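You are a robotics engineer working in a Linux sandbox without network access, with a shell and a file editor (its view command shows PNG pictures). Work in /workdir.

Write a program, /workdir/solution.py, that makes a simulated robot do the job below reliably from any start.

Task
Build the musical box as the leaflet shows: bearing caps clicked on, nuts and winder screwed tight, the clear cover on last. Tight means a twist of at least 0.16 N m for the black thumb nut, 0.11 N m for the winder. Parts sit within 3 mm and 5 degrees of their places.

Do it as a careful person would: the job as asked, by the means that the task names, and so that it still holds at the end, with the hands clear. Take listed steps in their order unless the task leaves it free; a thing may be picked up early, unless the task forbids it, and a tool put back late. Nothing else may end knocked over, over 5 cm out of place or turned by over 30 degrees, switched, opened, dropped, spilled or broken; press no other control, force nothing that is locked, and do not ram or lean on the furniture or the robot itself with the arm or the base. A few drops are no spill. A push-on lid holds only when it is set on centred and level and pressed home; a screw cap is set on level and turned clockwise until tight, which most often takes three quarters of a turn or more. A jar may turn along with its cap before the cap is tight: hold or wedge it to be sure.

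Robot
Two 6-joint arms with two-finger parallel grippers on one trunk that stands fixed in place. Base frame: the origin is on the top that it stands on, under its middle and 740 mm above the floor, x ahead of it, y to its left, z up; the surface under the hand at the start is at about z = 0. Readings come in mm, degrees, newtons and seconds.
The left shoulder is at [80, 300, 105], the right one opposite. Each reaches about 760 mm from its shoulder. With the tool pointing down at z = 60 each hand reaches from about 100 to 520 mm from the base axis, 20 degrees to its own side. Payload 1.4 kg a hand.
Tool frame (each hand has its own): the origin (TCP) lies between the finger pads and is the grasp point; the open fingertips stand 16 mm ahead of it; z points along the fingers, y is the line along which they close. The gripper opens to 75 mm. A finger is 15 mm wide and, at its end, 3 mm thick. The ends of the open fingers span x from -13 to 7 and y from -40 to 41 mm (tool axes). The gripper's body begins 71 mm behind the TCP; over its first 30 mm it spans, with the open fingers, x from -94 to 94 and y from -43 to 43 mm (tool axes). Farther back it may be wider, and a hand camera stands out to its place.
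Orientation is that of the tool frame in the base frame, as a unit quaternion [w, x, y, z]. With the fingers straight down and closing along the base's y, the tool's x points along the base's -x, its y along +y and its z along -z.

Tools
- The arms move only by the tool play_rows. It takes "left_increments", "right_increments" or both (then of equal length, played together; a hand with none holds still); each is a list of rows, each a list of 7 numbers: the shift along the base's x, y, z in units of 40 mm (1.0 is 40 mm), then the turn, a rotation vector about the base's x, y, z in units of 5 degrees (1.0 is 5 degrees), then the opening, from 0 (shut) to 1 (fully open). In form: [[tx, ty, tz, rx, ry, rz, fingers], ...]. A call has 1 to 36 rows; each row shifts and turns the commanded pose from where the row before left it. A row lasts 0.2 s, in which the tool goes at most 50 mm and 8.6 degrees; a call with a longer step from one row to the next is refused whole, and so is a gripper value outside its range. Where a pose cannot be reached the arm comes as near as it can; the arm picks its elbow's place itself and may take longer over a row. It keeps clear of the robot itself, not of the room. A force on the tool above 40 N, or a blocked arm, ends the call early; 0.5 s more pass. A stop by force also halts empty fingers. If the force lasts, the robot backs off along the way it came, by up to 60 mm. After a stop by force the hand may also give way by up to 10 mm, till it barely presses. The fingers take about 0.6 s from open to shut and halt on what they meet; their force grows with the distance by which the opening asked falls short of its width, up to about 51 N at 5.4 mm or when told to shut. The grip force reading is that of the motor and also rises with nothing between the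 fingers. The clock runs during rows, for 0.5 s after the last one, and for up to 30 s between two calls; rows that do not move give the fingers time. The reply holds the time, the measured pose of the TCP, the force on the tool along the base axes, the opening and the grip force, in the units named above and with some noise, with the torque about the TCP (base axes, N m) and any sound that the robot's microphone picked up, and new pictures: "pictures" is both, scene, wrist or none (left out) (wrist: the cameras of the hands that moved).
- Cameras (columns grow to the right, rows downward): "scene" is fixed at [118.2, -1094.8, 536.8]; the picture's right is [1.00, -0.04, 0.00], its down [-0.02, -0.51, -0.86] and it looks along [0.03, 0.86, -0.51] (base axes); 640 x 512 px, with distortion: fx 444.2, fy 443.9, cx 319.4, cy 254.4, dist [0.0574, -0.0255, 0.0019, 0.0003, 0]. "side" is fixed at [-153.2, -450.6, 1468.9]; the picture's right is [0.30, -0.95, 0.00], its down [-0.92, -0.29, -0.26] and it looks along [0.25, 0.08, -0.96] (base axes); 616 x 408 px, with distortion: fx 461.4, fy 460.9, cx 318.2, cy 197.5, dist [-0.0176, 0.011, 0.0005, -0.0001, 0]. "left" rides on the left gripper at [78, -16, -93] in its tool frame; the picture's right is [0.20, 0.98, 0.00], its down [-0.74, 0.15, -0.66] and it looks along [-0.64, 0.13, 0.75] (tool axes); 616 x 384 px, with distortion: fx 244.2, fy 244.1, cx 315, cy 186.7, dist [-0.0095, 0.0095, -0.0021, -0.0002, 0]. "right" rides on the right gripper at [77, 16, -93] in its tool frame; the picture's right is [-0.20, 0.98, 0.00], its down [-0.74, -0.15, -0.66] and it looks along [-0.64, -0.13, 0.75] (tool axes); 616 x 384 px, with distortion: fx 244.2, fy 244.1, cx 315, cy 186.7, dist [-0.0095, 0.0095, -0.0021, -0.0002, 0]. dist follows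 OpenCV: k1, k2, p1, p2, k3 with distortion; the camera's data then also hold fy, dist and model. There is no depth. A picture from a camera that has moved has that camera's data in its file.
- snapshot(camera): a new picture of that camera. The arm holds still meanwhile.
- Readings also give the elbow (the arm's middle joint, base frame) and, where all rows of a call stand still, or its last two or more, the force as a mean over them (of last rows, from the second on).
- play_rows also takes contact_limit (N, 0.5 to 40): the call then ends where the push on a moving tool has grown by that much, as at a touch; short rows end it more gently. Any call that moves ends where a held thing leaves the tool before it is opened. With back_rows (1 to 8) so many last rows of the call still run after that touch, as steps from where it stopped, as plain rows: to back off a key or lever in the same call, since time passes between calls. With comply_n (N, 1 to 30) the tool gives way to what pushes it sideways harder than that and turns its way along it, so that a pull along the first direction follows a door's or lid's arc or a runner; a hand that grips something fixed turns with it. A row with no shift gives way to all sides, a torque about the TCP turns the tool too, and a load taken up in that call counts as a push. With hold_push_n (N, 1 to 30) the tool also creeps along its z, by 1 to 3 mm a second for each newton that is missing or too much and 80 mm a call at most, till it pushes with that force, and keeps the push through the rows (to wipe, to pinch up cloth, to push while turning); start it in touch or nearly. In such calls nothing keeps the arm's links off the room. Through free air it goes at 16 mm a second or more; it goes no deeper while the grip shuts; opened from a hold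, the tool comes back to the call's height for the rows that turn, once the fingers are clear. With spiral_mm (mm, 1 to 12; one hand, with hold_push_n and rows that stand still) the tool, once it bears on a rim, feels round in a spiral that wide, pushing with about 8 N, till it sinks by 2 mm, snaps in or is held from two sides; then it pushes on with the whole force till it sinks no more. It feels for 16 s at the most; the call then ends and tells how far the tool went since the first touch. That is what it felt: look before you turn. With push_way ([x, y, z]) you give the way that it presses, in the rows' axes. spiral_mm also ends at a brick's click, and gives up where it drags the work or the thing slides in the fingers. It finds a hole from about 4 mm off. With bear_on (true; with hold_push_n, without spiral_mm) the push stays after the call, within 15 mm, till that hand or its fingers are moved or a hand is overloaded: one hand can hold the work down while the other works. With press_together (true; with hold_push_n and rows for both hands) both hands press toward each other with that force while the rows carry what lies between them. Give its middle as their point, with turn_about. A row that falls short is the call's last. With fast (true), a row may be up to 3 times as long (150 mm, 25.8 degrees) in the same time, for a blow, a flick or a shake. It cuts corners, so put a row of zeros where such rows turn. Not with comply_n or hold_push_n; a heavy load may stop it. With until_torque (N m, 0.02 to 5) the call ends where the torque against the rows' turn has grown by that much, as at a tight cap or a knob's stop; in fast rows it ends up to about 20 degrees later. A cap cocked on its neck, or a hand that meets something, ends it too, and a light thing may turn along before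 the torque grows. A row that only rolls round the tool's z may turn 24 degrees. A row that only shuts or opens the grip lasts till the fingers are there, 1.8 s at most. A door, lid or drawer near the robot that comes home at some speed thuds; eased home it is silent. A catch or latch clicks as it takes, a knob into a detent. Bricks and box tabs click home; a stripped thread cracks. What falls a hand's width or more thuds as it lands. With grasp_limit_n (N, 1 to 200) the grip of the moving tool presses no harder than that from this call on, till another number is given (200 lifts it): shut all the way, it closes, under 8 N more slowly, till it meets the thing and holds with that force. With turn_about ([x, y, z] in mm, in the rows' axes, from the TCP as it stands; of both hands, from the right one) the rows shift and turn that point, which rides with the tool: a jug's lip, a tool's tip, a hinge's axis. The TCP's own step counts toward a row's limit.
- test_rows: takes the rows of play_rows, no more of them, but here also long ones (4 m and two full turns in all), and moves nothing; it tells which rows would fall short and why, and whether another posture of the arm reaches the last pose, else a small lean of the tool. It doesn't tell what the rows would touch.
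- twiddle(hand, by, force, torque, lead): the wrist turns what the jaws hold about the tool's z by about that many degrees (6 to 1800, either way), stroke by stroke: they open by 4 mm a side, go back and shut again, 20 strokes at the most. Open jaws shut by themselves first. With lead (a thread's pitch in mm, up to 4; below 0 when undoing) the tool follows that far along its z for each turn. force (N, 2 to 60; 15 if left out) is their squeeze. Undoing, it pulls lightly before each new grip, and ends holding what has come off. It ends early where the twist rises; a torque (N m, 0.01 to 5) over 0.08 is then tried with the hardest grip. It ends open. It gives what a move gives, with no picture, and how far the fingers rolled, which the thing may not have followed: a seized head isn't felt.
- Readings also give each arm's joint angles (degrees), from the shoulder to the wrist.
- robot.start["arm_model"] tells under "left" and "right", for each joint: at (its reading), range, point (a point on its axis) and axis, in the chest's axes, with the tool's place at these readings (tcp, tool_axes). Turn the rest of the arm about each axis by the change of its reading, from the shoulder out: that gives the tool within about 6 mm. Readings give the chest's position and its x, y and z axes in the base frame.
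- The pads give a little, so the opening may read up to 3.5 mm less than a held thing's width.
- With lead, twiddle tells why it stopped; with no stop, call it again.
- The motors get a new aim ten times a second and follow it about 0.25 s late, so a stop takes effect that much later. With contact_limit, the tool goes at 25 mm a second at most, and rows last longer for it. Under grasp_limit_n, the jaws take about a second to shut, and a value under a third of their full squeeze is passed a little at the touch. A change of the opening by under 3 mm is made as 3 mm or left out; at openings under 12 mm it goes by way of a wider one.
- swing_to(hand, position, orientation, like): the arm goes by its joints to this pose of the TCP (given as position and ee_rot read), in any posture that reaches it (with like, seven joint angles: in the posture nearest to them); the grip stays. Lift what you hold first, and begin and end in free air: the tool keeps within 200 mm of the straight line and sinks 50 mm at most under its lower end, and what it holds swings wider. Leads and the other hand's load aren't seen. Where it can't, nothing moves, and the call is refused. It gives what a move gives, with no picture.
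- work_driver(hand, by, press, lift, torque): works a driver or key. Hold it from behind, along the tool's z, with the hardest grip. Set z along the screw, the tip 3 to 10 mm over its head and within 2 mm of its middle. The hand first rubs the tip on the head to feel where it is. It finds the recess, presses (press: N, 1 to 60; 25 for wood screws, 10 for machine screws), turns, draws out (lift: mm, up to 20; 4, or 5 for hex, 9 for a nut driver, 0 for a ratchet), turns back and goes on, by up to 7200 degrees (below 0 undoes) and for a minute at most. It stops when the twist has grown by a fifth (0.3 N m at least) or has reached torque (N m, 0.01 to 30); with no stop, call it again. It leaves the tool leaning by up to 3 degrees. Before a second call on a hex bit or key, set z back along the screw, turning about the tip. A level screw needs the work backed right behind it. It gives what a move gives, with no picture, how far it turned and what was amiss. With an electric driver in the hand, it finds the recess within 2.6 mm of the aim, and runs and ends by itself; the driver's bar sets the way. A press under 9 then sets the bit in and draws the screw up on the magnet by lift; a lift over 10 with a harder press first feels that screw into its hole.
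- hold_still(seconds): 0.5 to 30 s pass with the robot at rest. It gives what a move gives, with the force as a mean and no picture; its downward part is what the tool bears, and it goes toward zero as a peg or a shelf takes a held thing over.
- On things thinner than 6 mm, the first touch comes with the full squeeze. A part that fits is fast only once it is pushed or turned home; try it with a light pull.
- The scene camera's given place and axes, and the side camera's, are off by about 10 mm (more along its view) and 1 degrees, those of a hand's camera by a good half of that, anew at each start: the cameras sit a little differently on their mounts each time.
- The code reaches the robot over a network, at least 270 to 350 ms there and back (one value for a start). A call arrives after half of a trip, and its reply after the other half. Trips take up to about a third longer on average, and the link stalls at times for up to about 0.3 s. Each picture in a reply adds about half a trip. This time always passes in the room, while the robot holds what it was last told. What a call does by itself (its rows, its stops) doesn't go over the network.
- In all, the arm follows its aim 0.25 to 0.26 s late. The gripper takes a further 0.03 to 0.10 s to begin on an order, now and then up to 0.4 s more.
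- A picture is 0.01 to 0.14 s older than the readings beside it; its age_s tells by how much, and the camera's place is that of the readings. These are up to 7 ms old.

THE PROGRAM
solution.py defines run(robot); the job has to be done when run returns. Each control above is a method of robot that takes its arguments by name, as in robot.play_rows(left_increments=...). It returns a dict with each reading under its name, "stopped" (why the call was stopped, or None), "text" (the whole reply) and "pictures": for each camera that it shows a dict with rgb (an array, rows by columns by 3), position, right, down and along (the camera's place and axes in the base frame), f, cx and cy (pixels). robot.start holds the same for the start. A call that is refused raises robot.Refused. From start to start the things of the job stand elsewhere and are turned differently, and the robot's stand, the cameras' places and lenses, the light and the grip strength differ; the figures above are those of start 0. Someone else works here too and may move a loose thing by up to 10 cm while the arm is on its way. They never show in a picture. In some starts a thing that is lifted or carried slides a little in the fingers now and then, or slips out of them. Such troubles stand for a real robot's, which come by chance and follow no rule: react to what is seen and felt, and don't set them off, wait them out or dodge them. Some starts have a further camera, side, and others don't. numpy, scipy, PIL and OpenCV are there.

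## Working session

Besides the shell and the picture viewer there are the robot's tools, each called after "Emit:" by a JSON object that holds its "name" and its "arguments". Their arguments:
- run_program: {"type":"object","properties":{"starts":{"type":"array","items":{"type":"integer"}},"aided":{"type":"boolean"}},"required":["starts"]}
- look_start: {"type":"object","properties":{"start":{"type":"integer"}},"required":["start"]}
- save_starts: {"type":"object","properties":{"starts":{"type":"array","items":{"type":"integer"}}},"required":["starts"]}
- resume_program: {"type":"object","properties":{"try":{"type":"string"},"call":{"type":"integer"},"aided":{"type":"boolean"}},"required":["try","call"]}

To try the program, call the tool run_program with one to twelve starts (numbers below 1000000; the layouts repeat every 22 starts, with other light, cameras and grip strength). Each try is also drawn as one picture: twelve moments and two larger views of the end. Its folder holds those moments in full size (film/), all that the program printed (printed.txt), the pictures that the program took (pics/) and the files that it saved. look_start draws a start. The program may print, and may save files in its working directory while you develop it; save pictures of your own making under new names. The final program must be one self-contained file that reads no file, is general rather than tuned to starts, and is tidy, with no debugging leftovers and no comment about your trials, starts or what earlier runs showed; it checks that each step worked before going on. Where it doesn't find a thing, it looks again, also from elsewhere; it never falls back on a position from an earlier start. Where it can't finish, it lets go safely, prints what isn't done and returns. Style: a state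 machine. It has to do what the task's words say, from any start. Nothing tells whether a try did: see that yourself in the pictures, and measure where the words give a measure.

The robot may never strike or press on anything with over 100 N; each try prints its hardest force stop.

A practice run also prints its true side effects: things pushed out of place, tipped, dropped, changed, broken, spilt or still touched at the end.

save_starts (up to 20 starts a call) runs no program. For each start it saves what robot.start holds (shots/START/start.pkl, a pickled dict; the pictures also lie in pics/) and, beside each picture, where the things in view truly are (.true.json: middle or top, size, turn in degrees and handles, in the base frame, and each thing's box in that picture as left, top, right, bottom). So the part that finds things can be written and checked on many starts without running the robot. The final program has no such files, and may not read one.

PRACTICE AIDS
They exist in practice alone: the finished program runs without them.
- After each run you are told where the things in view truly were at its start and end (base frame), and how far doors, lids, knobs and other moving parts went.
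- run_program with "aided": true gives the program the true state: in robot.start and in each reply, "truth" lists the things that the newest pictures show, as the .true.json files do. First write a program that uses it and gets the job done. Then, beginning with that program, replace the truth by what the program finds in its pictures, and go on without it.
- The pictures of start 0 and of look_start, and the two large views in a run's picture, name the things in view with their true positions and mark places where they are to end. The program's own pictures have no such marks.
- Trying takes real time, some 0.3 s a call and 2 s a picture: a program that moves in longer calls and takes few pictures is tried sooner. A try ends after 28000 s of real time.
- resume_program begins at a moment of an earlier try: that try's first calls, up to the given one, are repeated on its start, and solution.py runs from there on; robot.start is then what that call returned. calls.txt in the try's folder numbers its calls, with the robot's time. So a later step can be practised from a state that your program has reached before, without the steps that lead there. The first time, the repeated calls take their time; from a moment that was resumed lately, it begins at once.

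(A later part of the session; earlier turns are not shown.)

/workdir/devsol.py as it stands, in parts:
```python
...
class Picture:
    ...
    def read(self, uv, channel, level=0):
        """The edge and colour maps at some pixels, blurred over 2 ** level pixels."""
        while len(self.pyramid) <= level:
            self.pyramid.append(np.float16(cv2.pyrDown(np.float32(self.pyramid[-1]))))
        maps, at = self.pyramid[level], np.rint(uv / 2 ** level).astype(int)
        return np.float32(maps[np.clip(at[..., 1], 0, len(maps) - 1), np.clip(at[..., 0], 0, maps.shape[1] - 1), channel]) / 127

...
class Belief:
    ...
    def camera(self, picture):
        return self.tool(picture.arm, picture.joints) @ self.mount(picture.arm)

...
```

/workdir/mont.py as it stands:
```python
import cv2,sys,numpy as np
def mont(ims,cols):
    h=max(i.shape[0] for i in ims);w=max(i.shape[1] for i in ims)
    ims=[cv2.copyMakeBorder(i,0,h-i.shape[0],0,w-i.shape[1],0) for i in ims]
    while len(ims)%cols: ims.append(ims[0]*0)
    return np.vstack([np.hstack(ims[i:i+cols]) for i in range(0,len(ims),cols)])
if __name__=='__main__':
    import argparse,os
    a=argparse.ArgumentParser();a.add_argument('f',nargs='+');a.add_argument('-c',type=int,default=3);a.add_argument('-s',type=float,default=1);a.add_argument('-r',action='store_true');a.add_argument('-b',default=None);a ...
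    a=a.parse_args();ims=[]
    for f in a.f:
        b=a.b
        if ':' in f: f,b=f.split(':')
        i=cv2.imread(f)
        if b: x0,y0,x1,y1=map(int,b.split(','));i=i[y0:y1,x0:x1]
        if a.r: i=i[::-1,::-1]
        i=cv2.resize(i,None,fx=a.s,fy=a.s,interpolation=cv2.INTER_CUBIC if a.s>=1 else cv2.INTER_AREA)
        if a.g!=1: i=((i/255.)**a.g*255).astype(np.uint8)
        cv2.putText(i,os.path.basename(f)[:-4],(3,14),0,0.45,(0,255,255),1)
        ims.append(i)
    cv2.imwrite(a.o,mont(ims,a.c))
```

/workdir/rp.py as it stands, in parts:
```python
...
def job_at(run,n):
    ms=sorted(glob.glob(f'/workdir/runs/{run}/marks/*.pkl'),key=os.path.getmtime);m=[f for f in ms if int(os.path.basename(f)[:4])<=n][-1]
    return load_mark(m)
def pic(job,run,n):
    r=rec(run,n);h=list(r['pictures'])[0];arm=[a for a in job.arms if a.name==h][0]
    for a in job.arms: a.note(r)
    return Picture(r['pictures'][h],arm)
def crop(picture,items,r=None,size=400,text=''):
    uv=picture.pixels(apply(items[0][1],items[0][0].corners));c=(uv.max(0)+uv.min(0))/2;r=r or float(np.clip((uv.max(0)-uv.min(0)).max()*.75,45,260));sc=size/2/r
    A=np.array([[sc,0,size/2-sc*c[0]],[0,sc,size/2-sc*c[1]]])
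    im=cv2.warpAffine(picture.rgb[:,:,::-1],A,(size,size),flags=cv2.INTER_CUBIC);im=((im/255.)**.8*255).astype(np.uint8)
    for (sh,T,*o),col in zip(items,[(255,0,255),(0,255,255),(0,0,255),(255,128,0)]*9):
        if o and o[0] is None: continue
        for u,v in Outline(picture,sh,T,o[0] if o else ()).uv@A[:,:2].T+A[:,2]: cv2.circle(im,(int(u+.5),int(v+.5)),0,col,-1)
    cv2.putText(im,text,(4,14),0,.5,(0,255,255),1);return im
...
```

```bash
cd /workdir && cat > t1.py <<'E'
exec(open('rp.py').read())
run='021_start32'
ims=[]
for n in (159,176,203,204,205,249):
    job=job_at(run,n);B=job.belief
    p=pic(job,run,n);T=inv(B.camera(p))@B.base.T@STEPS[4].seat
    ims.append(crop(p,[(BAR,T,None)],size=420,text=str(n)))
cv2.imwrite('v/a.png',np.vstack([np.hstack(ims[:3]),np.hstack(ims[3:])]))
E
python t1.py; sed -n '/== INSERT bar/,/== VERIFY nut/p' runs/021_start32/log.txt | grep -v -E "meas|wide" | cut -c1-230
```

```text
== INSERT bar  [call 149, setbacks 0, cpu 99, rss 267]
#150 t382 r n11 [-203.2  238.2   53.5    1.3    0.3   -0.2] pictu=wrist -> p [234.6, 97.2, 114.0] F [-1.8, -1.1, -1.2] M [-0.01, -0.01, 0.01] gap 16.7 52.5  
      off [-3.01  0.51 30.11] tilt 0.1
#151 t384 r n2 [ 3.2 -0.9 -1.5 -0.1  0.3  0. ] conta=15.0 -> p [238.5, 95.5, 113.6] F [-0.1, 0.6, -0.4] M [-0.01, -0.01, -0.03] gap 16.7 53.5  
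      off [ 0.68 -0.78 29.81] tilt 0.1
#152 t386 r n4 [ -0.8   1.1 -10.    0.1  -0.    0.1] conta=8.0 pictu=wrist -> p [238.1, 95.5, 102.9] F [0.9, 1.5, -0.4] M [-0.03, -0.02, 0.0] gap 16.7 53.2  
      off [ 0.32 -1.22 19.15] tilt 0.4
#153 t388 r n2 [-0.2  0.9 -1.2  0.6  0.1  0.3] conta=15.0 -> p [238.6, 96.9, 102.6] F [0.9, 1.6, -0.2] M [-0.02, -0.01, -0.01] gap 16.7 53.2  
      off [ 0.71  0.58 18.56] tilt 0.4
#154 t389 r n2 [-0.7 -0.4 -0.9 -0.4  0.1 -0. ] conta=15.0 -> p [238.5, 96.8, 102.2] F [-0.3, 0.6, -0.2] M [0.01, 0.0, 0.0] gap 16.7 53.6  
      off [ 0.62  0.42 18.18] tilt 0.3
#155 t390 r n2 [-0.6 -0.3 -0.5 -0.3  0.1 -0. ] conta=15.0 -> p [237.8, 96.5, 100.9] F [-0.1, 0.0, -0.3] M [0.03, 0.01, 0.0] gap 16.7 52.8  
      off [-0.13  0.02 16.95] tilt 0.1
#156 t392 r n5 [ 0.1  0.2 -7.2 -0.  -0.1 -0.1] conta=6.0 -> p [237.4, 96.7, 93.4] F [-0.9, 1.0, 0.8] M [0.02, 0.02, -0.01] gap 16.7 53.3  
      off [-0.48 -0.11  9.48] tilt 0.3
#157 t394 r n6 [ -0.1   0.3 -12.5   0.    0.    0. ] conta=6.0 -> p [237.2, 96.4, 86.8] F [0.3, -0.9, -0.4] M [0.0, 0.0, -0.01] gap 16.7 52.7 STOP row 5 (right hand): the force on the tool changed by as much as was asked; the  
      off [-0.61 -0.57  2.84] tilt 0.1
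#158 t395 r n2 [0. 0. 0. 0. 0. 0.]  -> p [237.2, 96.9, 87.2] F [-0.8, -1.4, -0.9] M [-0.02, 0.01, 0.0] gap 23.9 0.1  
#159 t397 r n3 [ 0.3 -0.9 29.9 -0.  -0.  -0. ] pictu=wrist -> p [236.1, 95.7, 116.5] F [-0.8, -1.9, 0.0] M [0.0, -0.01, 0.0] gap 23.9 0.0  
== VERIFY bar  [call 159, setbacks 0, cpu 100, rss 267]
    insp [ 0.15 -0.56  0.17  1.94 -0.45  0.16] [(0.82, np.float64(0.62), 0.93)]
    JUDGE NEXT_STEP [ 0.15 -0.56  0.17] misfit [0.57 0.17 2.  ]
== NEXT_STEP nut  [call 159, setbacks 0, cpu 101, rss 267]
== LOCATE nut  [call 159, setbacks 0, cpu 101, rss 267]
== PLAN nut  [call 159, setbacks 0, cpu 101, rss 267]
   leg GRASP right 5 last part at [431.83 -68.35  -0.01] cpu 0.0
== GRASP nut  [call 159, setbacks 0, cpu 101, rss 267]
#160 t403 r n24 [ 199.2 -160.4  -61.8   13.5   43.  -159.8] pictu=wrist -> p [441.5, -67.3, 53.5] F [-0.8, -0.5, 0.3] M [0.0, 0.01, -0.01] gap 37.8 0.1  
#161 t405 r n3 [ -5.7   3.5 -14.8  -0.4   0.1  -0. ] pictu=wrist -> p [432.2, -62.4, 38.4] F [0.8, 0.3, 0.1] M [-0.02, -0.01, -0.01] gap 37.8 0.0  
#162 t407 r n2 [ 2.9 -0.1 -1.1  0.  -0.1 -0. ] conta=15.0 -> p [434.8, -61.6, 39.0] F [-1.5, -0.8, -1.1] M [-0.01, 0.01, 0.0] gap 37.8 0.0  
#163 t408 r n2 [ 0.3 -0.9 -1.7 -0.   0.2 -0. ] conta=15.0 -> p [435.6, -62.4, 37.5] F [-0.6, -0.2, -0.2] M [0.0, 0.0, -0.02] gap 37.8 0.1  
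#164 t410 r n8 [ -0.5   0.1 -24.   -0.    0.2   0.1] conta=5.0 pictu=wrist -> p [433.2, -61.1, 20.2] F [-0.9, -0.7, 0.4] M [0.03, 0.0, 0.01] gap 37.8 0.1 STOP row 8 (right hand): the force on the tool changed by as much as was ask
    feel [451.11 -64.03  -0.48] 0
#165 t412 r n2 [ 1.5 -1.3  3.4 -0.3 -0.4  0.8] conta=5.0 -> p [436.4, -61.7, 23.5] F [0.0, 0.1, 0.3] M [0.0, -0.01, 0.0] gap 37.8 0.1  
#166 t413 r n1 [0. 0. 0. 0. 0. 0.]  -> p [436.0, -62.2, 23.7] F [0.6, -0.1, 0.3] M [0.02, 0.02, 0.0] gap 21.4 52.8  
#167 t415 r n4 [-0.  -0.3 30.1 -0.  -0.   0. ] pictu=wrist -> p [436.4, -63.7, 51.8] F [-0.4, 0.1, -0.9] M [-0.01, -0.05, 0.02] gap 21.4 52.8  
== PLAN nut  [call 167, setbacks 0, cpu 102, rss 267]
   leg INSERT right * last part at [433.41 -69.29  28.3 ] cpu 0.0
== INSERT nut  [call 167, setbacks 0, cpu 102, rss 267]
#168 t418 r n10 [-201.9  187.2   65.4   -1.9   -2.    30.5] pictu=wrist -> p [236.1, 122.6, 117.2] F [1.1, 0.6, 0.4] M [0.0, 0.01, -0.02] gap 21.4 52.8  
      off [ 1.38 -0.61 25.33] tilt 0.4
#169 t420 r n2 [-1.2  0.7 -0.2  0.   1.1  0.3] conta=15.0 -> p [234.5, 124.5, 117.3] F [-0.3, -1.0, -0.2] M [-0.04, -0.01, -0.01] gap 21.4 53.2  
      off [-0.32  1.15 24.97] tilt 0.2
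#170 t422 r n2 [ 0.4 -1.2 -0.3  0.1  0.2 -0.1] conta=15.0 -> p [234.6, 123.4, 116.2] F [-0.4, -1.8, -0.8] M [0.03, 0.0, -0.01] gap 21.4 53.0  
      off [-0.33  0.03 23.94] tilt 0.2
#171 t423 r n3 [ 0.3  0.2 -8.2  0.2 -0.1 -0.2] conta=8.0 pictu=wrist -> p [233.9, 122.9, 109.4] F [0.1, 0.7, 0.4] M [-0.01, -0.01, 0.06] gap 21.4 52.9  
      off [-1.05 -0.68 17.18] tilt 0.3
#172 t425 r n2 [ 1.1  0.7 -3.4  0.  -0.5 -0.3] conta=15.0 -> p [234.6, 123.4, 105.6] F [0.2, 1.0, 0.5] M [0.01, 0.02, -0.05] gap 21.4 53.2  
      off [-0.46 -0.11 13.37] tilt 0.4
#173 t427 r n5 [ 0.4  0.5 -7.7 -0.4 -0.1  0.1] conta=6.0 -> p [234.5, 124.7, 101.3] F [-0.7, -1.7, 1.4] M [-0.02, 0.0, 0.03] gap 21.4 53.1  
      off [-0.42  0.97  9.01] tilt 0.3
#174 t429 r n6 [ -0.1   0.3 -12.    0.    0.   -0. ] conta=6.0 -> p [233.7, 124.4, 97.0] F [-0.7, -1.6, -0.6] M [0.21, -0.08, -0.05] gap 21.4 53.3 STOP row 4 (right hand): the force on the tool changed by as much as was asked; the
      off [-1.32  0.61  4.77] tilt 0.3
#175 t430 r n2 [0. 0. 0. 0. 0. 0.]  -> p [234.3, 124.8, 97.7] F [-0.7, -0.9, -0.5] M [0.01, -0.02, -0.04] gap 28.2 0.1  
#176 t432 r n3 [ 0.3 -0.8 30.  -0.  -0.   0. ] pictu=wrist -> p [235.0, 124.5, 128.8] F [-0.7, -0.2, -0.2] M [0.01, 0.03, 0.0] gap 28.2 0.0  
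== SCREW nut  [call 176, setbacks 0, cpu 103, rss 267]
#177 t437 r n17 [ -60.3 -588.3   41.2  -13.8   -8.4  -15.9]  -> p [174.9, -462.3, 170.1] F [0.2, 0.6, -0.4] M [0.02, 0.02, 0.02] gap 28.2 0.0  
#178 t440 l n10 [  63.6 -345.9  -50.2   -3.9    2.6  -11.9] pictu=wrist -> p [237.1, 116.9, 120.8] F [0.9, -0.9, -0.1] M [0.0, -0.02, 0.06] gap 38.1 0.0  
#179 t442 l n5 [  1.9  -0.5 -19.5   0.4  -0.1  -0.2] conta=8.0 pictu=wrist -> p [240.6, 115.4, 100.6] F [-0.4, 0.5, -0.3] M [-0.02, 0.01, 0.02] gap 38.1 0.1  
#180 t444 l n2 [-1.4  0.8 -0.2  0.3  0.1 -0.2] conta=15.0 -> p [240.0, 116.0, 99.8] F [0.8, -0.2, -0.1] M [-0.02, 0.0, -0.01] gap 38.1 0.1  
#181 t445 l n2 [-0.8  0.2  0.6 -0.3  0.2 -0.2] conta=15.0 -> p [239.6, 116.5, 99.7] F [1.5, -1.1, 0.2] M [0.0, -0.02, -0.04] gap 38.1 0.1  
#182 t446 l n4 [ -0.5  -0.4 -11.3  -0.3   0.    0.2] conta=5.0 -> p [238.2, 117.1, 88.8] F [-0.1, 0.5, 0.1] M [0.01, -0.01, -0.01] gap 38.1 0.0  
#183 t448 l n1 [0. 0. 0. 0. 0. 0.]  -> p [239.1, 116.7, 88.0] F [-0.8, -0.3, 0.8] M [0.04, -0.01, 0.0] gap 21.1 53.1  
#184 t456 l n30 [  -0.9   -4.1   -1.2   -1.2   -2.7 -204.9] until=0.08 -> p [237.4, 112.8, 86.6] F [-0.9, -0.5, -0.5] M [0.01, -0.01, 0.06] gap 37.8 0.2  
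#185 t460 l n14 [ -0.    3.4   1.    1.5   3.  224.9] fast=True -> p [237.9, 115.1, 86.9] F [0.0, -0.3, -0.1] M [0.06, 0.0, -0.01] gap 20.8 53.1  
#186 t469 l n32 [   0.2   -3.7   -1.6   -1.4   -3.  -224.9] until=0.08 -> p [238.0, 113.2, 85.9] F [0.1, 0.4, 0.3] M [-0.01, 0.02, 0.01] gap 37.8 0.1  
#187 t473 l n14 [ -0.2   3.7   1.1   1.4   2.9 225.2] fast=True -> p [237.6, 115.2, 87.5] F [-0.3, -1.1, 1.0] M [0.03, 0.02, 0.01] gap 20.8 52.5  
#188 t482 l n33 [   0.2   -3.7   -1.6   -1.4   -2.9 -225.2] until=0.08 -> p [238.7, 112.1, 86.0] F [0.8, 0.1, 0.7] M [0.0, 0.0, 0.02] gap 37.8 0.0  
#189 t486 l n14 [ -0.2   3.7   1.1   1.4   3.  225.6] fast=True -> p [237.3, 114.3, 87.1] F [0.0, -1.2, 0.3] M [0.05, 0.14, 0.0] gap 20.8 52.9  
#190 t495 l n33 [   0.2   -3.7   -1.6   -1.4   -2.9 -225.6] until=0.08 -> p [237.8, 112.7, 86.5] F [-0.1, -0.5, 0.4] M [0.02, 0.02, 0.02] gap 37.8 0.1  
#191 t499 l n14 [ -0.2   3.7   1.1   1.4   2.9 225.2] fast=True -> p [236.8, 114.5, 86.6] F [-0.9, -0.4, -0.1] M [0.08, 0.14, -0.02] gap 20.8 52.9  
#192 t509 l n33 [   0.2   -3.7   -1.6   -1.4   -2.9 -225.2] until=0.08 -> p [237.6, 111.4, 85.1] F [0.0, -0.6, 0.0] M [0.01, -0.03, -0.01] gap 37.8 0.1  
#193 t512 l n14 [ -0.2   3.7   1.1   1.4   2.9 225.5] fast=True -> p [237.2, 115.1, 86.8] F [0.3, 0.3, 0.7] M [0.01, 0.07, 0.04] gap 20.8 52.8  
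#194 t521 l n33 [   0.2   -3.7   -1.6   -1.4   -2.9 -225.5] until=0.08 -> p [240.0, 113.4, 85.7] F [2.2, -0.5, -0.3] M [0.12, 0.37, -0.01] gap 20.8 53.2 STOP row 24 (left hand): the torque grew by the amount asked; the commanded p
#195 t522 l n1 [0. 0. 0. 0. 0. 0.]  -> p [239.5, 113.1, 85.6] F [0.4, 0.3, -0.4] M [0.07, 0.03, 0.02] gap 37.8 0.0  
#196 t525 l n10 [ -0.3   3.2  -0.3   0.3   2.4 135. ] fast=True -> p [238.2, 116.1, 85.4] F [0.0, -0.1, 0.7] M [0.04, 0.02, -0.03] gap 20.8 53.4  
#197 t532 l n35 [  1.8  -1.6  -1.1  -0.4  -1.  -80. ] until=0.24 -> p [238.7, 115.7, 85.2] F [0.5, 0.3, 2.0] M [-0.04, 0.02, -0.01] gap 20.8 53.1 STOP row 22 (left hand): the torque grew by the amount asked; the commanded pose is 
#198 t534 l n1 [0. 0. 0. 0. 0. 0.]  -> p [238.7, 115.8, 85.3] F [-0.4, 0.6, 0.5] M [0.01, 0.0, -0.01] gap 37.8 0.0  
#199 t536 l n6 [ 0.6  0.5 -0.1  0.  -0.1 45. ] fast=True -> p [238.2, 116.1, 85.1] F [0.1, 0.8, 0.2] M [-0.24, -0.01, 0.07] gap 20.8 53.0  
#200 t537 l n35 [  1.7  -1.7  -1.1  -0.4  -1.  -80. ] until=0.24 -> p [237.6, 115.3, 85.2] F [-0.1, 0.6, 0.0] M [-0.41, -0.06, 0.04] gap 20.8 52.9 STOP row 3 (left hand): the torque grew by the amount asked; the commanded pose is 
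#201 t539 l n1 [0. 0. 0. 0. 0. 0.]  -> p [237.6, 115.3, 85.2] F [0.4, -0.9, -0.3] M [0.01, -0.03, 0.02] gap 37.8 0.1  
#202 t540 l n3 [ 0.2  0.2 30.  -0.  -0.   0. ] pictu=wrist -> p [236.3, 114.0, 114.7] F [-0.1, 0.6, -0.6] M [-0.03, 0.0, -0.01] gap 37.8 0.1  
== VERIFY nut  [call 202, setbacks 0, cpu 105, rss 267]
== INSERT barrel  [call 254, setbacks 0, cpu 115, rss 267]
#255 t718 l n14 [  6.2 379.   44.7  -2.8  -2.6  28.7] pictu=wrist -> p [248.8, 180.4, 105.9] F [0.6, -0.3, -0.5] M [0.01, 0.0, -0.01] gap 36.0 53.3  
      off [-1.55  0.44 45.37] tilt 0.2
#256 t720 l n2 [ 0.9 -1.1 -0.2  0.   0.1 -0.1] conta=15.0 -> p [249.8, 180.6, 105.8] F [-0.1, 0.1, -1.7] M [0.03, 0.01, 0.0] gap 36.0 53.3  
      off [ 0.13  1.25 45.27] tilt 0.1
#257 t721 l n2 [-0.1 -1.3 -0.1  0.1  0.  -0. ] conta=15.0 -> p [249.9, 178.5, 105.3] F [0.0, 0.6, -1.0] M [-0.02, -0.01, -0.01] gap 36.0 53.0  
      off [ 0.17 -0.75 44.75] tilt 0.2
#258 t723 l n3 [-0.3  0.8 -8.6 -0.1 -0.1  0.6] conta=8.0 pictu=wrist -> p [250.8, 179.1, 96.7] F [0.7, -0.4, -0.6] M [0.04, -0.03, -0.03] gap 36.0 52.8  
      off [ 1.15 -0.22 36.17] tilt 0.0
#259 t724 l n2 [-1.2  0.2 -2.  -0.  -0.1  0.1] conta=15.0 -> p [249.3, 179.0, 94.6] F [0.6, -0.7, -0.9] M [-0.01, -0.01, 0.01] gap 36.0 53.2  
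      off [-0.26 -0.34 34.13] tilt 0.1
#260 t726 l n5 [ 0.2  0.3 -7.9  0.1  0.1 -0.4] conta=6.0 -> p [249.7, 180.9, 87.0] F [-0.3, -1.3, -1.6] M [-0.02, 0.01, 0.0] gap 36.0 52.9  
      off [ 0.07  1.53 26.56] tilt 0.2
#261 t728 l n13 [ -0.3  -0.2 -29.6   0.    0.   -0. ] conta=6.0 -> p [249.9, 180.3, 81.5] F [0.2, -0.8, 0.7] M [0.01, 0.0, -0.04] gap 36.0 53.2 STOP row 5 (left hand): the force on the tool changed by as much as was asked; the c 
      off [ 0.28  0.79 21.07] tilt 0.5
#262 t733 l n2 [0. 0. 0. 0. 0. 0.] hold_=6.0 spira=4 push_=[0, 0, -1] -> p [249.8, 178.8, 59.6] F [-0.1, 0.3, 0.3] M [-0.03, 0.01, -0.03] gap 36.0 53.0 STOP row 2 (left hand): it sank and bears again, or is held from two sides; th
      off [ 0.21 -0.7  -0.81] tilt 0.7
#263 t734 l n2 [0. 0. 0. 0. 0. 0.]  -> p [249.9, 178.9, 59.7] F [0.4, 0.1, -0.5] M [0.0, 0.02, 0.01] gap 42.8 0.1  
#264 t736 l n4 [ 0.3  0.2 30.  -0.  -0.   0. ] pictu=wrist -> p [250.9, 178.9, 87.9] F [0.5, 0.3, 0.4] M [0.0, -0.03, 0.0] gap 42.8 0.1  
== VERIFY barrel  [call 264, setbacks 0, cpu 117, rss 267]
    insp [ 0.13 -0.62 -0.58  0.22  0.04 -0.1 ] [(0.77, np.float64(0.83), 0.78)]
    JUDGE NEXT_STEP [ 0.63 -0.03 -0.58] misfit [0.63 0.58 0.22]
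== NEXT_STEP winder  [call 264, setbacks 0, cpu 117, rss 267]
== LOCATE winder  [call 264, setbacks 0, cpu 117, rss 267]
== PLAN winder  [call 264, setbacks 0, cpu 117, rss 267]
   leg GRASP right *  part at [ 250.87 -262.85    9.84] cpu 1.4
== GRASP winder  [call 278, setbacks 0, cpu 119, rss 305]
#279 t745 l n8 [-76.2 284.9  82.1  17.9  -7.5 -16.3]  -> p [173.8, 463.9, 172.4] F [0.5, 0.1, -0.9] M [-0.01, 0.02, 0.0] gap 42.8 0.1  
#281 t750 r n14 [  82.8  204.8 -118.1   -0.3    2.4  100.9] pictu=wrist -> p [255.5, -263.3, 51.9] F [0.0, 0.5, 0.3] M [-0.03, 0.0, 0.04] gap 26.0 0.1  
#282 t751 r n2 [  1.8   0.2 -12.8  -0.1  -0.5  -1.3] pictu=wrist -> p [257.3, -264.0, 39.5] F [1.5, -0.2, 0.6] M [0.02, 0.0, -0.01] gap 26.0 0.0  
#283 t754 r n8 [  0.1   0.7 -27.9  -0.1   0.4  -0.6] conta=5.0 pictu=wrist -> p [257.1, -261.1, 16.5] F [0.8, -0.1, 1.5] M [0.05, 0.03, 0.01] gap 26.0 0.0 STOP row 7 (right hand): the force on the tool changed by as much as was as
    feel [ 242.17 -251.36   -2.06] 0
#284 t756 r n2 [ 0.7 -1.   2.3  0.  -0.3  0.5] conta=5.0 -> p [257.9, -262.4, 18.4] F [0.1, 0.4, 0.4] M [0.0, 0.02, -0.02] gap 26.0 0.0  
#285 t757 r n1 [0. 0. 0. 0. 0. 0.]  -> p [257.9, -262.4, 18.4] F [-0.7, 0.9, 1.4] M [-0.01, -0.03, 0.0] gap 10.8 53.3  
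#286 t759 r n4 [ 0.  -0.3 30.1 -0.  -0.  -0. ] pictu=wrist -> p [258.0, -263.7, 47.9] F [0.2, 0.8, 1.0] M [0.01, 0.0, -0.01] gap 0.0 40.9 STOP row 4 (right hand): the held thing left the tool; the commanded pose is now the 
!! SETBACK it slipped out of the fingers @ play < probe < glide < lift < take < grasp
== RECOVER winder  [call 286, setbacks 1, cpu 120, rss 305]
#287 t761 r n5 [ 0.  -0.3 30.1 -0.  -0.  -0. ]  -> p [258.2, -264.3, 77.6] F [0.7, 0.3, -0.4] M [0.02, 0.0, 0.02] gap 0.0 40.6  
== LOCATE winder  [call 287, setbacks 1, cpu 120, rss 305]
== SEARCH winder  [call 287, setbacks 1, cpu 120, rss 305]
#288 t763 r n5 [-29.6 -11.3  66.7   2.9  -4.  -30.2] pictu=wrist -> p [228.8, -275.2, 146.4] F [-0.6, 0.3, -0.8] M [0.0, -0.02, 0.02] gap 0.0 41.1  
#290 t766 r n9 [  8.  -40.6  -7.1   6.3  -7.5  59.8] pictu=wrist -> p [236.6, -316.7, 139.0] F [0.3, 1.1, 0.2] M [-0.01, 0.01, 0.0] gap 0.0 40.9  
    spot [ 249.03 -262.89    3.  ] 2 pics 0.1 s
#291 t770 r n9 [ 39.   59.6 -78.3  -5.8   8.  -59.4] pictu=wrist -> p [274.9, -258.3, 59.2] F [1.4, -0.3, -0.4] M [-0.02, 0.01, 0.0] gap 0.0 40.6  
    spot [ 250.03 -261.89    2.  ] 3 pics 0.0 s
#293 t774 r n13 [-19.9  -9.5   4.1  -7.4  -8.1 -90. ] pictu=wrist -> p [255.3, -266.2, 63.3] F [-0.2, 0.4, -0.5] M [0.02, -0.01, 0.01] gap 0.0 40.0  
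    spot [ 249.03 -262.89    3.  ] 4 pics 0.0 s
#295 t782 r n27 [  1.   19.5   1.5  24.2 -19.6 179.2] pictu=wrist -> p [255.6, -248.0, 65.0] F [0.2, 0.2, -0.3] M [0.0, -0.03, 0.03] gap 0.0 40.9  
    spot [ 250.03 -263.89    2.  ] 5 pics 0.1 s
    SEEK True 16 guesses 5 s
        0.48 True [ 249.44 -259.79    5.76] up [-0.    0.96 -0.28]
        0.47 True [ 249.43 -259.7     5.76] up [-0.    0.96 -0.28]
        0.47 True [ 249.66 -259.46    5.76] up [-0.    0.96 -0.28]
        0.22 False [ 249.1  -264.05    7.28] up [-0.21  0.98  0.  ]
== PLAN winder  [call 295, setbacks 1, cpu 127, rss 305]
#307 test 27 left hand would fall short: row 24, 25, 26 (row 24: the arm would meet the other arm; short by 42.0 mm and 8.0 degrees; no clear posture reaches the last pose from here; it does with the tool turned b
< truncated lines 140-177 >
...0. 0. 0. 0.]  -> p [251.9, 176.6, 88.7] F [0.6, -0.4, -0.5] M [0.01, 0.02, -0.01] gap 37.8 0.1  
#335 t848 l n4 [ 0.3  0.2 30.  -0.  -0.   0. ] pictu=wrist -> p [251.3, 177.4, 117.2] F [-0.3, -0.2, 0.2] M [-0.01, -0.03, 0.03] gap 37.8 0.0  
== SCREW winder  [call 335, setbacks 1, cpu 134, rss 310]
#336 t850 l n2 [ 1.4  0.2  1.5  1.   0.5 -0.2] pictu=wrist -> p [253.8, 176.0, 119.5] F [-0.2, 0.6, -0.2] M [0.01, -0.05, 0.02] gap 45.9 0.0  
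#337 t852 l n5 [ -1.    2.1 -18.1   0.8   0.3  -0. ] conta=8.0 pictu=wrist -> p [251.4, 178.3, 104.4] F [-0.6, 0.4, -0.6] M [-0.03, 0.03, 0.04] gap 45.9 0.1  
#338 t854 l n2 [ 0.9 -0.7 -3.8 -0.6 -0.2  0.3] conta=15.0 -> p [253.6, 178.0, 99.6] F [0.5, -0.5, 0.6] M [-0.02, -0.02, -0.03] gap 45.9 0.1  
#339 t855 l n2 [-1.3 -0.4  1.  -0.2  0.2 -0. ] conta=15.0 -> p [252.3, 177.2, 99.9] F [0.1, -0.3, -0.6] M [0.02, 0.01, 0.01] gap 45.9 0.0  
#340 t856 l n4 [ -0.1   0.3 -11.3   0.3   0.1  -0.1] conta=5.0 -> p [252.2, 177.3, 89.1] F [0.0, 0.5, 1.0] M [0.01, 0.02, -0.01] gap 45.9 0.1  
#341 t858 l n1 [0. 0. 0. 0. 0. 0.]  -> p [252.0, 177.1, 88.9] F [1.1, -0.1, 0.2] M [-0.01, 0.0, 0.02] gap 31.0 52.9  
#342 t864 l n13 [ -1.5  -1.3  -0.9  -0.7  -1.2 -79.9] until=0.08 -> p [249.6, 176.8, 87.7] F [0.0, -0.2, 0.5] M [0.01, -0.03, 0.01] gap 45.9 0.1  
#343 t867 l n12 [  0.3   3.9   0.9   1.2   2.3 180.6] fast=True -> p [250.8, 180.1, 88.5] F [0.0, -1.9, 0.2] M [0.09, 0.09, -0.01] gap 31.0 53.0  
#344 t876 l n27 [  -0.4   -4.1   -1.3   -1.3   -2.3 -180.5] until=0.08 -> p [250.0, 176.0, 87.6] F [0.4, 0.6, 0.3] M [0.01, -0.01, 0.01] gap 45.9 0.1  
#345 t880 l n12 [  0.4   4.1   0.8   1.3   2.3 180.3] fast=True -> p [249.8, 180.1, 88.6] F [1.0, -2.8, 1.1] M [0.28, 0.16, 0.01] gap 31.0 53.1  
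#346 t886 l n27 [  -0.4   -4.1   -1.3   -1.3   -2.3 -180.3] until=0.08 -> p [250.8, 176.5, 87.7] F [0.2, -0.5, -0.3] M [-0.02, 0.01, -0.02] gap 45.9 0.1  
#347 t890 l n12 [  0.4   4.1   0.8   1.3   2.3 180.3] fast=True -> p [250.4, 180.1, 88.3] F [-1.3, -0.5, -1.1] M [0.07, 0.04, 0.04] gap 31.0 52.6  
#348 t898 l n27 [  -0.4   -4.1   -1.3   -1.3   -2.3 -180.3] until=0.08 -> p [249.7, 176.3, 87.5] F [0.5, -0.4, -0.5] M [-0.03, -0.03, -0.02] gap 45.9 0.0  
#349 t902 l n12 [  0.4   4.1   0.8   1.3   2.3 180.1] fast=True -> p [250.9, 180.6, 89.1] F [-0.8, 0.6, 0.6] M [0.02, 0.01, 0.01] gap 31.0 53.3  
#350 t910 l n27 [  -0.4   -4.1   -1.3   -1.3   -2.3 -180.1] until=0.08 -> p [249.4, 175.5, 88.4] F [0.1, -0.1, 0.3] M [0.03, 0.0, -0.04] gap 45.9 0.0  
#351 t914 l n12 [  0.4   4.1   0.8   1.3   2.3 180.4] fast=True -> p [250.7, 180.6, 89.6] F [1.8, -0.9, 2.1] M [0.1, 0.18, 0.03] gap 31.0 53.3  
#352 t921 l n27 [  -0.4   -4.1   -1.3   -1.3   -2.3 -180.4] until=0.08 -> p [249.5, 177.0, 88.0] F [-0.7, -0.8, -0.5] M [0.0, 0.01, 0.01] gap 45.9 0.1  
#353 t925 l n12 [  0.4   4.1   0.8   1.3   2.3 180.3] fast=True -> p [251.3, 180.9, 89.7] F [0.6, 0.1, -0.6] M [0.09, 0.05, 0.0] gap 30.7 53.2  
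#354 t928 l n27 [  -0.4   -4.1   -1.3   -1.3   -2.3 -180.3] until=0.08 -> p [252.7, 176.9, 89.2] F [0.1, 0.5, -0.1] M [-0.07, 0.19, -0.09] gap 30.7 53.3 STOP row 13 (left hand): the torque grew by the amount asked; the commanded p
#355 t930 l n1 [0. 0. 0. 0. 0. 0.]  -> p [252.8, 177.3, 89.3] F [0.9, -0.2, 0.3] M [0.03, 0.02, -0.04] gap 45.9 0.1  
#356 t932 l n4 [-0.4  0.6 -3.4  0.9  0.5 -0.4] fast=True -> p [252.6, 177.3, 86.4] F [-0.3, 0.0, 0.4] M [0.1, 0.01, 0.02] gap 31.0 53.8  
#357 t935 l n35 [ -1.6  -2.2  -0.8  -0.6  -1.  -80. ] until=0.17 -> p [252.2, 176.9, 86.5] F [0.6, 0.8, 0.5] M [0.01, 0.09, -0.04] gap 31.0 52.7 STOP row 5 (left hand): the torque grew by the amount asked; the commanded pose is n 
#358 t936 l n1 [0. 0. 0. 0. 0. 0.]  -> p [251.9, 176.6, 86.5] F [0.2, -0.6, -0.6] M [0.03, 0.02, -0.01] gap 45.9 0.1  
#359 t938 l n4 [ 0.5  1.  -0.7 -0.2  0.3 -0. ] fast=True -> p [252.6, 177.3, 86.0] F [-0.7, 0.8, 0.2] M [-0.02, -0.04, 0.02] gap 31.0 53.4  
#360 t940 l n35 [ -1.8  -2.   -0.7  -0.6  -1.  -80. ] until=0.17 -> p [252.1, 177.0, 86.0] F [1.1, 0.3, 0.5] M [-0.03, 0.05, -0.17] gap 31.0 52.9 STOP row 3 (left hand): the torque grew by the amount asked; the commanded pose is n
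#361 t941 l n1 [0. 0. 0. 0. 0. 0.]  -> p [252.0, 176.8, 86.1] F [0.9, -0.7, 0.6] M [0.0, 0.01, -0.01] gap 45.9 0.1  
#362 t943 l n4 [ 0.3  0.2 30.  -0.  -0.   0. ] pictu=wrist -> p [251.4, 176.4, 114.2] F [-0.3, 0.1, -1.8] M [0.01, 0.01, -0.02] gap 45.9 0.0  
== VERIFY winder  [call 362, setbacks 1, cpu 135, rss 310]
    insp [ 0.34  0.51 -0.74  0.63 -0.3  -2.01] [(0.65, np.float64(0.85), 0.81)]
    JUDGE NEXT_STEP [-0.09 -0.61 -0.1 ] misfit [0.62 0.1  0.69]
== NEXT_STEP brake  [call 362, setbacks 1, cpu 136, rss 310]
== LOCATE brake  [call 362, setbacks 0, cpu 136, rss 310]
== PLAN brake  [call 362, setbacks 0, cpu 136, rss 310]
   leg GRASP right 1 last part at [222.83 -85.39   0.01] cpu 0.0
== GRASP brake  [call 362, setbacks 0, cpu 136, rss 310]
#363 t948 l n17 [-76.7 287.4  55.8  -3.2  -3.8 120.7]  -> p [176.3, 464.6, 172.0] F [0.0, 1.0, 0.6] M [-0.07, -0.02, -0.04] gap 45.9 0.2  
#364 t952 r n13 [  51.   385.  -107.7   -0.8   -6.9   88.6] pictu=wrist -> p [228.2, -77.2, 62.2] F [0.3, -0.5, 0.4] M [-0.02, 0.0, -0.01] gap 28.8 0.1  
#365 t954 r n2 [ -1.2   0.4 -10.7  -0.2  -0.2  -0.3] pictu=wrist -> p [226.9, -77.1, 50.7] F [-0.3, 0.5, 0.7] M [0.02, 0.05, -0.03] gap 28.8 0.1  
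#366 t956 r n5 [ -0.7   1.4 -19.5   0.1   0.1   0.3] conta=5.0 -> p [225.8, -75.2, 31.0] F [0.5, -0.8, 0.3] M [-0.03, 0.02, 0.01] gap 28.8 0.0  
#367 t957 r n1 [0. 0. 0. 0. 0. 0.]  -> p [225.6, -75.6, 30.5] F [-0.4, -0.5, 1.3] M [0.01, 0.0, 0.0] gap 7.8 52.9  
#368 t959 r n4 [ 0.3 -0.7 30.1  0.  -0.  -0. ] pictu=wrist -> p [225.1, -75.4, 60.7] F [-0.8, -0.5, 0.4] M [-0.01, 0.01, -0.02] gap 7.8 53.3  
== PLAN brake  [call 368, setbacks 0, cpu 138, rss 310]
   leg INSERT right * last part at [222.03 -84.5   29.87] cpu 0.0
== INSERT brake  [call 368, setbacks 0, cpu 138, rss 310]
#369 t963 r n10 [27.4 82.9 50.5 -1.9 -4.5 59.8] pictu=wrist -> p [252.6, 6.3, 110.1] F [-0.3, -0.6, 0.8] M [0.0, 0.0, 0.0] gap 7.8 52.9  
      off [-0.13 -1.   41.37] tilt 0.2
#370 t965 r n2 [-0.4  1.5 -0.  -0.1  0.1  0.1] conta=15.0 -> p [252.5, 7.7, 110.2] F [0.1, -0.8, -1.1] M [0.0, 0.04, 0.0] gap 7.8 53.4  
      off [ 0.38 -0.04 41.6 ] tilt 0.2
#371 t966 r n3 [-0.4  0.4 -9.1 -0.2  0.1  0. ] conta=8.0 pictu=wrist -> p [252.1, 8.0, 102.3] F [0.3, -1.2, -0.4] M [-0.06, 0.0, -0.02] gap 7.8 52.6  
      off [-0.11 -0.1  33.77] tilt 0.3
#372 t969 r n7 [ -0.3   0.5 -11.3   0.1  -0.2  -0.2] conta=6.0 -> p [253.1, 8.8, 91.5] F [0.3, 0.4, -0.4] M [-0.03, -0.01, 0.01] gap 7.8 52.6  
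      off [ 1.07  0.27 23.  ] tilt 0.3
#373 t972 r n12 [ -0.3   0.7 -26.    0.    0.    0. ] conta=6.0 -> p [252.6, 9.0, 69.4] F [0.5, -0.8, -0.3] M [-0.08, 0.02, 0.01] gap 7.8 52.7 STOP row 11 (right hand): the force on the tool changed by as much as was asked; the 
      off [ 0.87 -0.15  0.86] tilt 0.3
#374 t973 r n2 [0. 0. 0. 0. 0. 0.]  -> p [252.4, 10.2, 69.4] F [-0.4, -1.0, -0.1] M [-0.01, -0.02, 0.02] gap 14.9 0.1  
#375 t975 r n4 [ 0.3 -0.8 30.  -0.  -0.  -0. ] pictu=wrist -> p [252.3, 10.1, 98.4] F [-0.5, -1.1, 0.2] M [0.02, 0.01, 0.03] gap 14.9 0.1  
== VERIFY brake  [call 375, setbacks 0, cpu 139, rss 310]
    insp [ 0.03  0.07  1.12 -0.56  0.02 -0.08] [(0.64, np.float64(0.79), 0.86)]
    JUDGE NEXT_STEP [-0.07  0.03  1.12] misfit [0.07 1.12 0.56]
== NEXT_STEP wheel  [call 375, setbacks 0, cpu 140, rss 310]
== LOCATE wheel  [call 375, setbacks 0, cpu 140, rss 310]
== PLAN wheel  [call 375, setbacks 0, cpu 140, rss 310]
   leg GRASP right 0 last part at [ 391.51 -316.15   -0.02] cpu 0.0
== GRASP wheel  [call 375, setbacks 0, cpu 140, rss 310]
#376 t982 r n25 [ 142.3 -325.9  -45.4    5.8   20.9 -178.1] pictu=wrist -> p [395.2, -316.1, 54.7] F [0.2, 0.2, 0.8] M [-0.01, 0.03, 0.02] gap 46.8 0.1  
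  FOUND wheel [ 447.82 -321.48   -0.02] yaw 1 merit 0.63
!! SETBACK it is not where it was @ watch < take < grasp
== RECOVER wheel  [call 376, setbacks 1, cpu 141, rss 310]
#377 t985 r n5 [-0.1  0.  30.1 -0.  -0.   0. ]  -> p [395.8, -316.0, 85.2] F [0.2, -0.5, -0.6] M [-0.03, -0.02, 0.02] gap 46.8 0.0  
== LOCATE wheel  [call 377, setbacks 1, cpu 141, rss 310]
== PLAN wheel  [call 377, setbacks 1, cpu 141, rss 310]
   leg GRASP right 0 last part at [ 447.82 -321.48   -0.02] cpu 0.1
== GRASP wheel  [call 377, setbacks 1, cpu 141, rss 310]
#378 t987 r n3 [ 54.4  -3.7 -32.    0.8  -0.2 -13.9] pictu=wrist -> p [447.8, -321.2, 54.8] F [-0.3, -0.5, 0.1] M [-0.01, -0.03, -0.01] gap 46.8 0.1  
#379 t989 r n3 [  2.2   3.1 -14.7   0.1  -0.1  -1. ] pictu=wrist -> p [451.8, -318.8, 39.2] F [0.4, 0.0, 0.0] M [-0.03, 0.0, 0.01] gap 46.8 0.2  
#380 t990 r n2 [-2.   0.8 -0.4 -0.2  0.1 -0. ] conta=15.0 -> p [450.0, -316.2, 38.1] F [1.5, -0.3, -0.6] M [0.02, -0.01, 0.0] gap 46.8 0.0  
#381 t992 r n2 [-0.2 -1.8  0.7 -0.   0.1 -0.2] conta=15.0 -> p [449.8, -317.7, 38.0] F [0.9, 0.1, 0.3] M [0.03, 0.01, 0.0] gap 46.8 0.0  
#382 t993 r n5 [  0.   -0.3 -15.8  -0.1  -0.    0.1] conta=5.0 -> p [450.9, -318.1, 22.3] F [-0.9, 1.0, -0.9] M [0.0, -0.01, 0.04] gap 46.8 0.0  
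#383 t995 r n1 [0. 0. 0. 0. 0. 0.]  -> p [450.8, -318.0, 22.0] F [-0.1, -0.5, 0.2] M [0.01, 0.03, 0.01] gap 10.5 53.2  
#384 t996 r n4 [-0.  -0.  30.1 -0.  -0.   0. ] pictu=wrist -> p [450.8, -317.9, 50.7] F [0.7, 0.0, -0.5] M [0.04, 0.0, -0.02] gap 10.5 52.9  
== PLAN wheel  [call 384, setbacks 1, cpu 142, rss 310]
   leg INSERT right * last part at [ 448.01 -320.37   28.74] cpu 0.1
== INSERT wheel  [call 384, setbacks 1, cpu 142, rss 310]
#385 t1000 r n11 [-158.9  323.6   46.8   -1.1   -1.4   45. ] pictu=wrist -> p [292.5, 7.6, 98.9] F [0.3, -0.4, -0.3] M [0.01, -0.01, 0.01] gap 10.5 52.5  
      off [ 0.66  2.03 37.13] tilt 0.3
#386 t1002 r n2 [-0.4 -2.3 -2.8  0.5  0.9 -0. ] conta=15.0 -> p [291.7, 3.7, 94.7] F [-0.8, -1.0, -0.8] M [-0.01, -0.02, -0.02] gap 10.5 53.1  
      off [-0.45 -1.76 33.93] tilt 0.4
#387 t1004 r n2 [ 0.4  1.6  1.4  0.3 -0.1  0.2] conta=15.0 -> p [292.0, 5.2, 95.9] F [-0.3, -0.4, 0.5] M [0.01, -0.03, 0.0] gap 10.5 53.1  
      off [-0.12 -0.2  35.09] tilt 0.2
#388 t1005 r n3 [ 0.1  0.3 -8.8  0.2 -0.1  0.1] conta=8.0 pictu=wrist -> p [291.6, 5.0, 88.9] F [-0.6, 0.2, 0.9] M [0.03, 0.02, 0.01] gap 10.5 52.9  
      off [-0.47 -0.4  28.06] tilt 0.2
#389 t1007 r n2 [ 1.1  0.1 -4.1  0.1  0.2  0.2] conta=15.0 -> p [292.1, 5.5, 85.4] F [-0.7, -0.4, -0.1] M [0.0, -0.03, 0.0] gap 10.5 53.1  
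      off [-0.48  0.36 24.89] tilt 0.3
#390 t1008 r n2 [ 0.6 -0.4 -0.6  0.1  0.2  0.2] conta=15.0 -> p [292.1, 5.0, 85.0] F [0.0, -0.6, -0.4] M [0.0, 0.02, -0.01] gap 10.5 53.0  
      off [-0.61 -0.   24.54] tilt 0.2
#391 t1009 r n2 [ 0.6  0.1 -0.2 -0.2 -0.  -0.3] conta=15.0 -> p [292.6, 5.5, 84.3] F [0.0, -0.5, -0.8] M [0.02, 0.01, -0.03] gap 10.5 53.1  
      off [-0.12  0.44 23.84] tilt 0.1
#392 t1011 r n5 [ 0.1 -0.2 -7.5 -0.1 -0.1 -0.3] conta=6.0 -> p [292.3, 5.8, 78.5] F [-0.9, -1.3, 0.6] M [-0.04, 0.03, 0.04] gap 10.5 52.9  
      off [-0.37  0.63 18.03] tilt 0.2
#393 t1014 r n10 [ -0.1   0.5 -21.1   0.    0.    0. ] conta=6.0 -> p [292.7, 6.1, 60.8] F [0.1, -1.1, -0.4] M [0.0, 0.01, 0.02] gap 10.5 53.2 STOP row 10 (right hand): the force on the tool changed by as much as was asked; the 
      off [0.01 0.52 0.38] tilt 0.4
#394 t1015 r n2 [0. 0. 0. 0. 0. 0.]  -> p [292.6, 6.1, 60.4] F [-0.6, 0.1, -0.3] M [0.04, 0.03, 0.03] gap 17.4 0.1  
#395 t1017 r n4 [ 0.2 -0.7 30.  -0.  -0.  -0. ] pictu=wrist -> p [292.8, 4.2, 87.9] F [0.7, 0.3, -0.5] M [0.01, 0.01, 0.01] gap 17.4 0.1  
== VERIFY wheel  [call 395, setbacks 1, cpu 144, rss 310]
    insp [-0.    0.53 -0.4   0.28  0.97  0.5 ] [(0.74, np.float64(0.56), 0.63)]
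    JUDGE NEXT_STEP [ 0.46  0.27 -0.4 ] misfit [0.53 0.4  1.01]
== NEXT_STEP cover  [call 395, setbacks 1, cpu 144, rss 310]
== LOCATE cover  [call 395, setbacks 0, cpu 144, rss 310]
== PLAN cover  [call 395, setbacks 0, cpu 144, rss 310]
   leg GRASP left 38 last part at [432.25  90.88  -0.28] cpu 0.0
== GRASP cover  [call 395, setbacks 0, cpu 144, rss 310]
#396 t1022 r n13 [-118.1 -468.    82.1   -6.    -1.7    0.5]  -> p [175.0, -463.5, 170.7] F [1.2, -0.1, 0.8] M [-0.01, 0.04, 0.02] gap 17.4 0.1  
#397 t1026 l n15 [ 259.4 -373.4  -39.     1.8  -16.2 -101.1] pictu=wrist -> p [438.8, 89.6, 132.1] F [-1.1, 0.7, 0.6] M [-0.01, -0.03, -0.04] gap 36.0 0.0  
#398 t1027 l n2 [ -2.2   4.3 -11.    0.1   0.4  -0.1] pictu=wrist -> p [435.4, 94.7, 121.1] F [2.2, 0.1, 0.3] M [0.03, 0.02, -0.01] gap 36.0 0.0  
#399 t1030 l n5 [  1.3  -0.4 -19.3  -0.4  -0.2  -0.2] conta=5.0 -> p [435.0, 96.0, 101.8] F [-0.3, -0.3, 0.5] M [0.03, 0.03, -0.02] gap 36.0 0.2  
#400 t1031 l n1 [0. 0. 0. 0. 0. 0.]  -> p [435.4, 96.0, 101.8] F [0.2, -0.6, 0.0] M [0.12, -0.13, -0.01] gap 22.9 52.7  
#401 t1033 l n4 [ 0.3  0.5 45.   0.   0.   0. ] pictu=wrist -> p [432.7, 98.8, 146.6] F [-0.8, -0.7, -3.6] M [0.01, 0.01, 0.01] gap 22.9 52.9  
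== PLAN cover  [call 401, setbacks 0, cpu 146, rss 310]
   leg INSERT left * last part at [429.33  96.37  44.49] cpu 0.0
== INSERT cover  [call 401, setbacks 0, cpu 146, rss 310]
#402 t1036 l n7 [-159.5   -6.    58.7    0.1    0.3   -0.9] pictu=wrist -> p [274.0, 92.6, 204.2] F [1.3, -1.4, -3.1] M [0.01, 0.04, -0.06] gap 22.9 53.9  
      off [ 0.79  0.28 78.7 ] tilt 0.3
#403 t1040 l n14 [ -0.1  -0.4 -61.5  -0.2  -0.3   0.9] conta=8.0 pictu=wrist -> p [270.9, 92.9, 144.5] F [0.8, -0.5, -3.0] M [0.0, 0.04, -0.02] gap 22.9 53.0  
      off [-3.02  0.29 19.04] tilt 0.3
#404 t1042 l n2 [ 2.8 -1.1 -3.1 -0.2  0.1 -0.1] conta=15.0 -> p [274.0, 91.5, 141.2] F [-0.3, -0.9, -2.9] M [0.03, 0.03, -0.01] gap 22.9 53.2  
      off [ 0.85 -0.13 15.09] tilt 0.3
#405 t1044 l n5 [-0.3  0.2 -7.8 -0.1  0.3 -0.2] conta=6.0 -> p [274.6, 91.9, 132.9] F [0.3, 0.2, -2.2] M [0.03, 0.04, 0.0] gap 22.9 53.2  
      off [1.11 0.45 6.8 ] tilt 0.2
#406 t1046 l n5 [-0.1 -0.1 -9.8 -0.   0.   0. ] conta=6.0 -> p [273.7, 93.0, 126.2] F [0.7, -0.7, -1.5] M [0.05, -0.09, -0.06] gap 22.9 53.2 STOP row 5 (left hand): the force on the tool changed by as much as was asked; the c 
      off [0.45 1.49 0.12] tilt 0.2
#407 t1047 l n2 [0. 0. 0. 0. 0. 0.]  -> p [273.6, 93.0, 126.2] F [-0.7, 0.2, 0.4] M [-0.03, 0.01, 0.02] gap 29.8 0.1  
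#408 t1049 l n3 [ 0.3  0.3 30.   0.   0.   0. ] pictu=wrist -> p [274.8, 93.5, 155.7] F [0.2, 0.6, -0.9] M [-0.01, 0.02, 0.04] gap 29.8 0.0  
== VERIFY cover  [call 408, setbacks 0, cpu 147, rss 310]
    insp [ 0.07 -0.36 -0.16 -0.06  0.11  0.31] [(0.7, np.float64(0.44), 0.73)]
    JUDGE NEXT_STEP [-0.07  0.36 -0.16] misfit [0.37 0.16 0.33]
== NEXT_STEP   [call 408, setbacks 0, cpu 148, rss 310]
== FINISH   [call 408, setbacks 0, cpu 148, rss 310]
#409 t1051 l n5 [ 0.3  0.3 30.   0.   0.   0. ]  -> p [275.3, 93.6, 186.7] F [-0.1, -0.2, -0.3] M [-0.02, -0.02, -0.01] gap 29.8 0.1  
#410 t1055 l n13 [-100.6  370.2  -16.7   -0.9   14.6  101.4]  -> p [173.7, 462.1, 170.7] F [1.0, -0.2, -0.1] M [0.03, 0.02, 0.0] gap 29.8 0.0  
```

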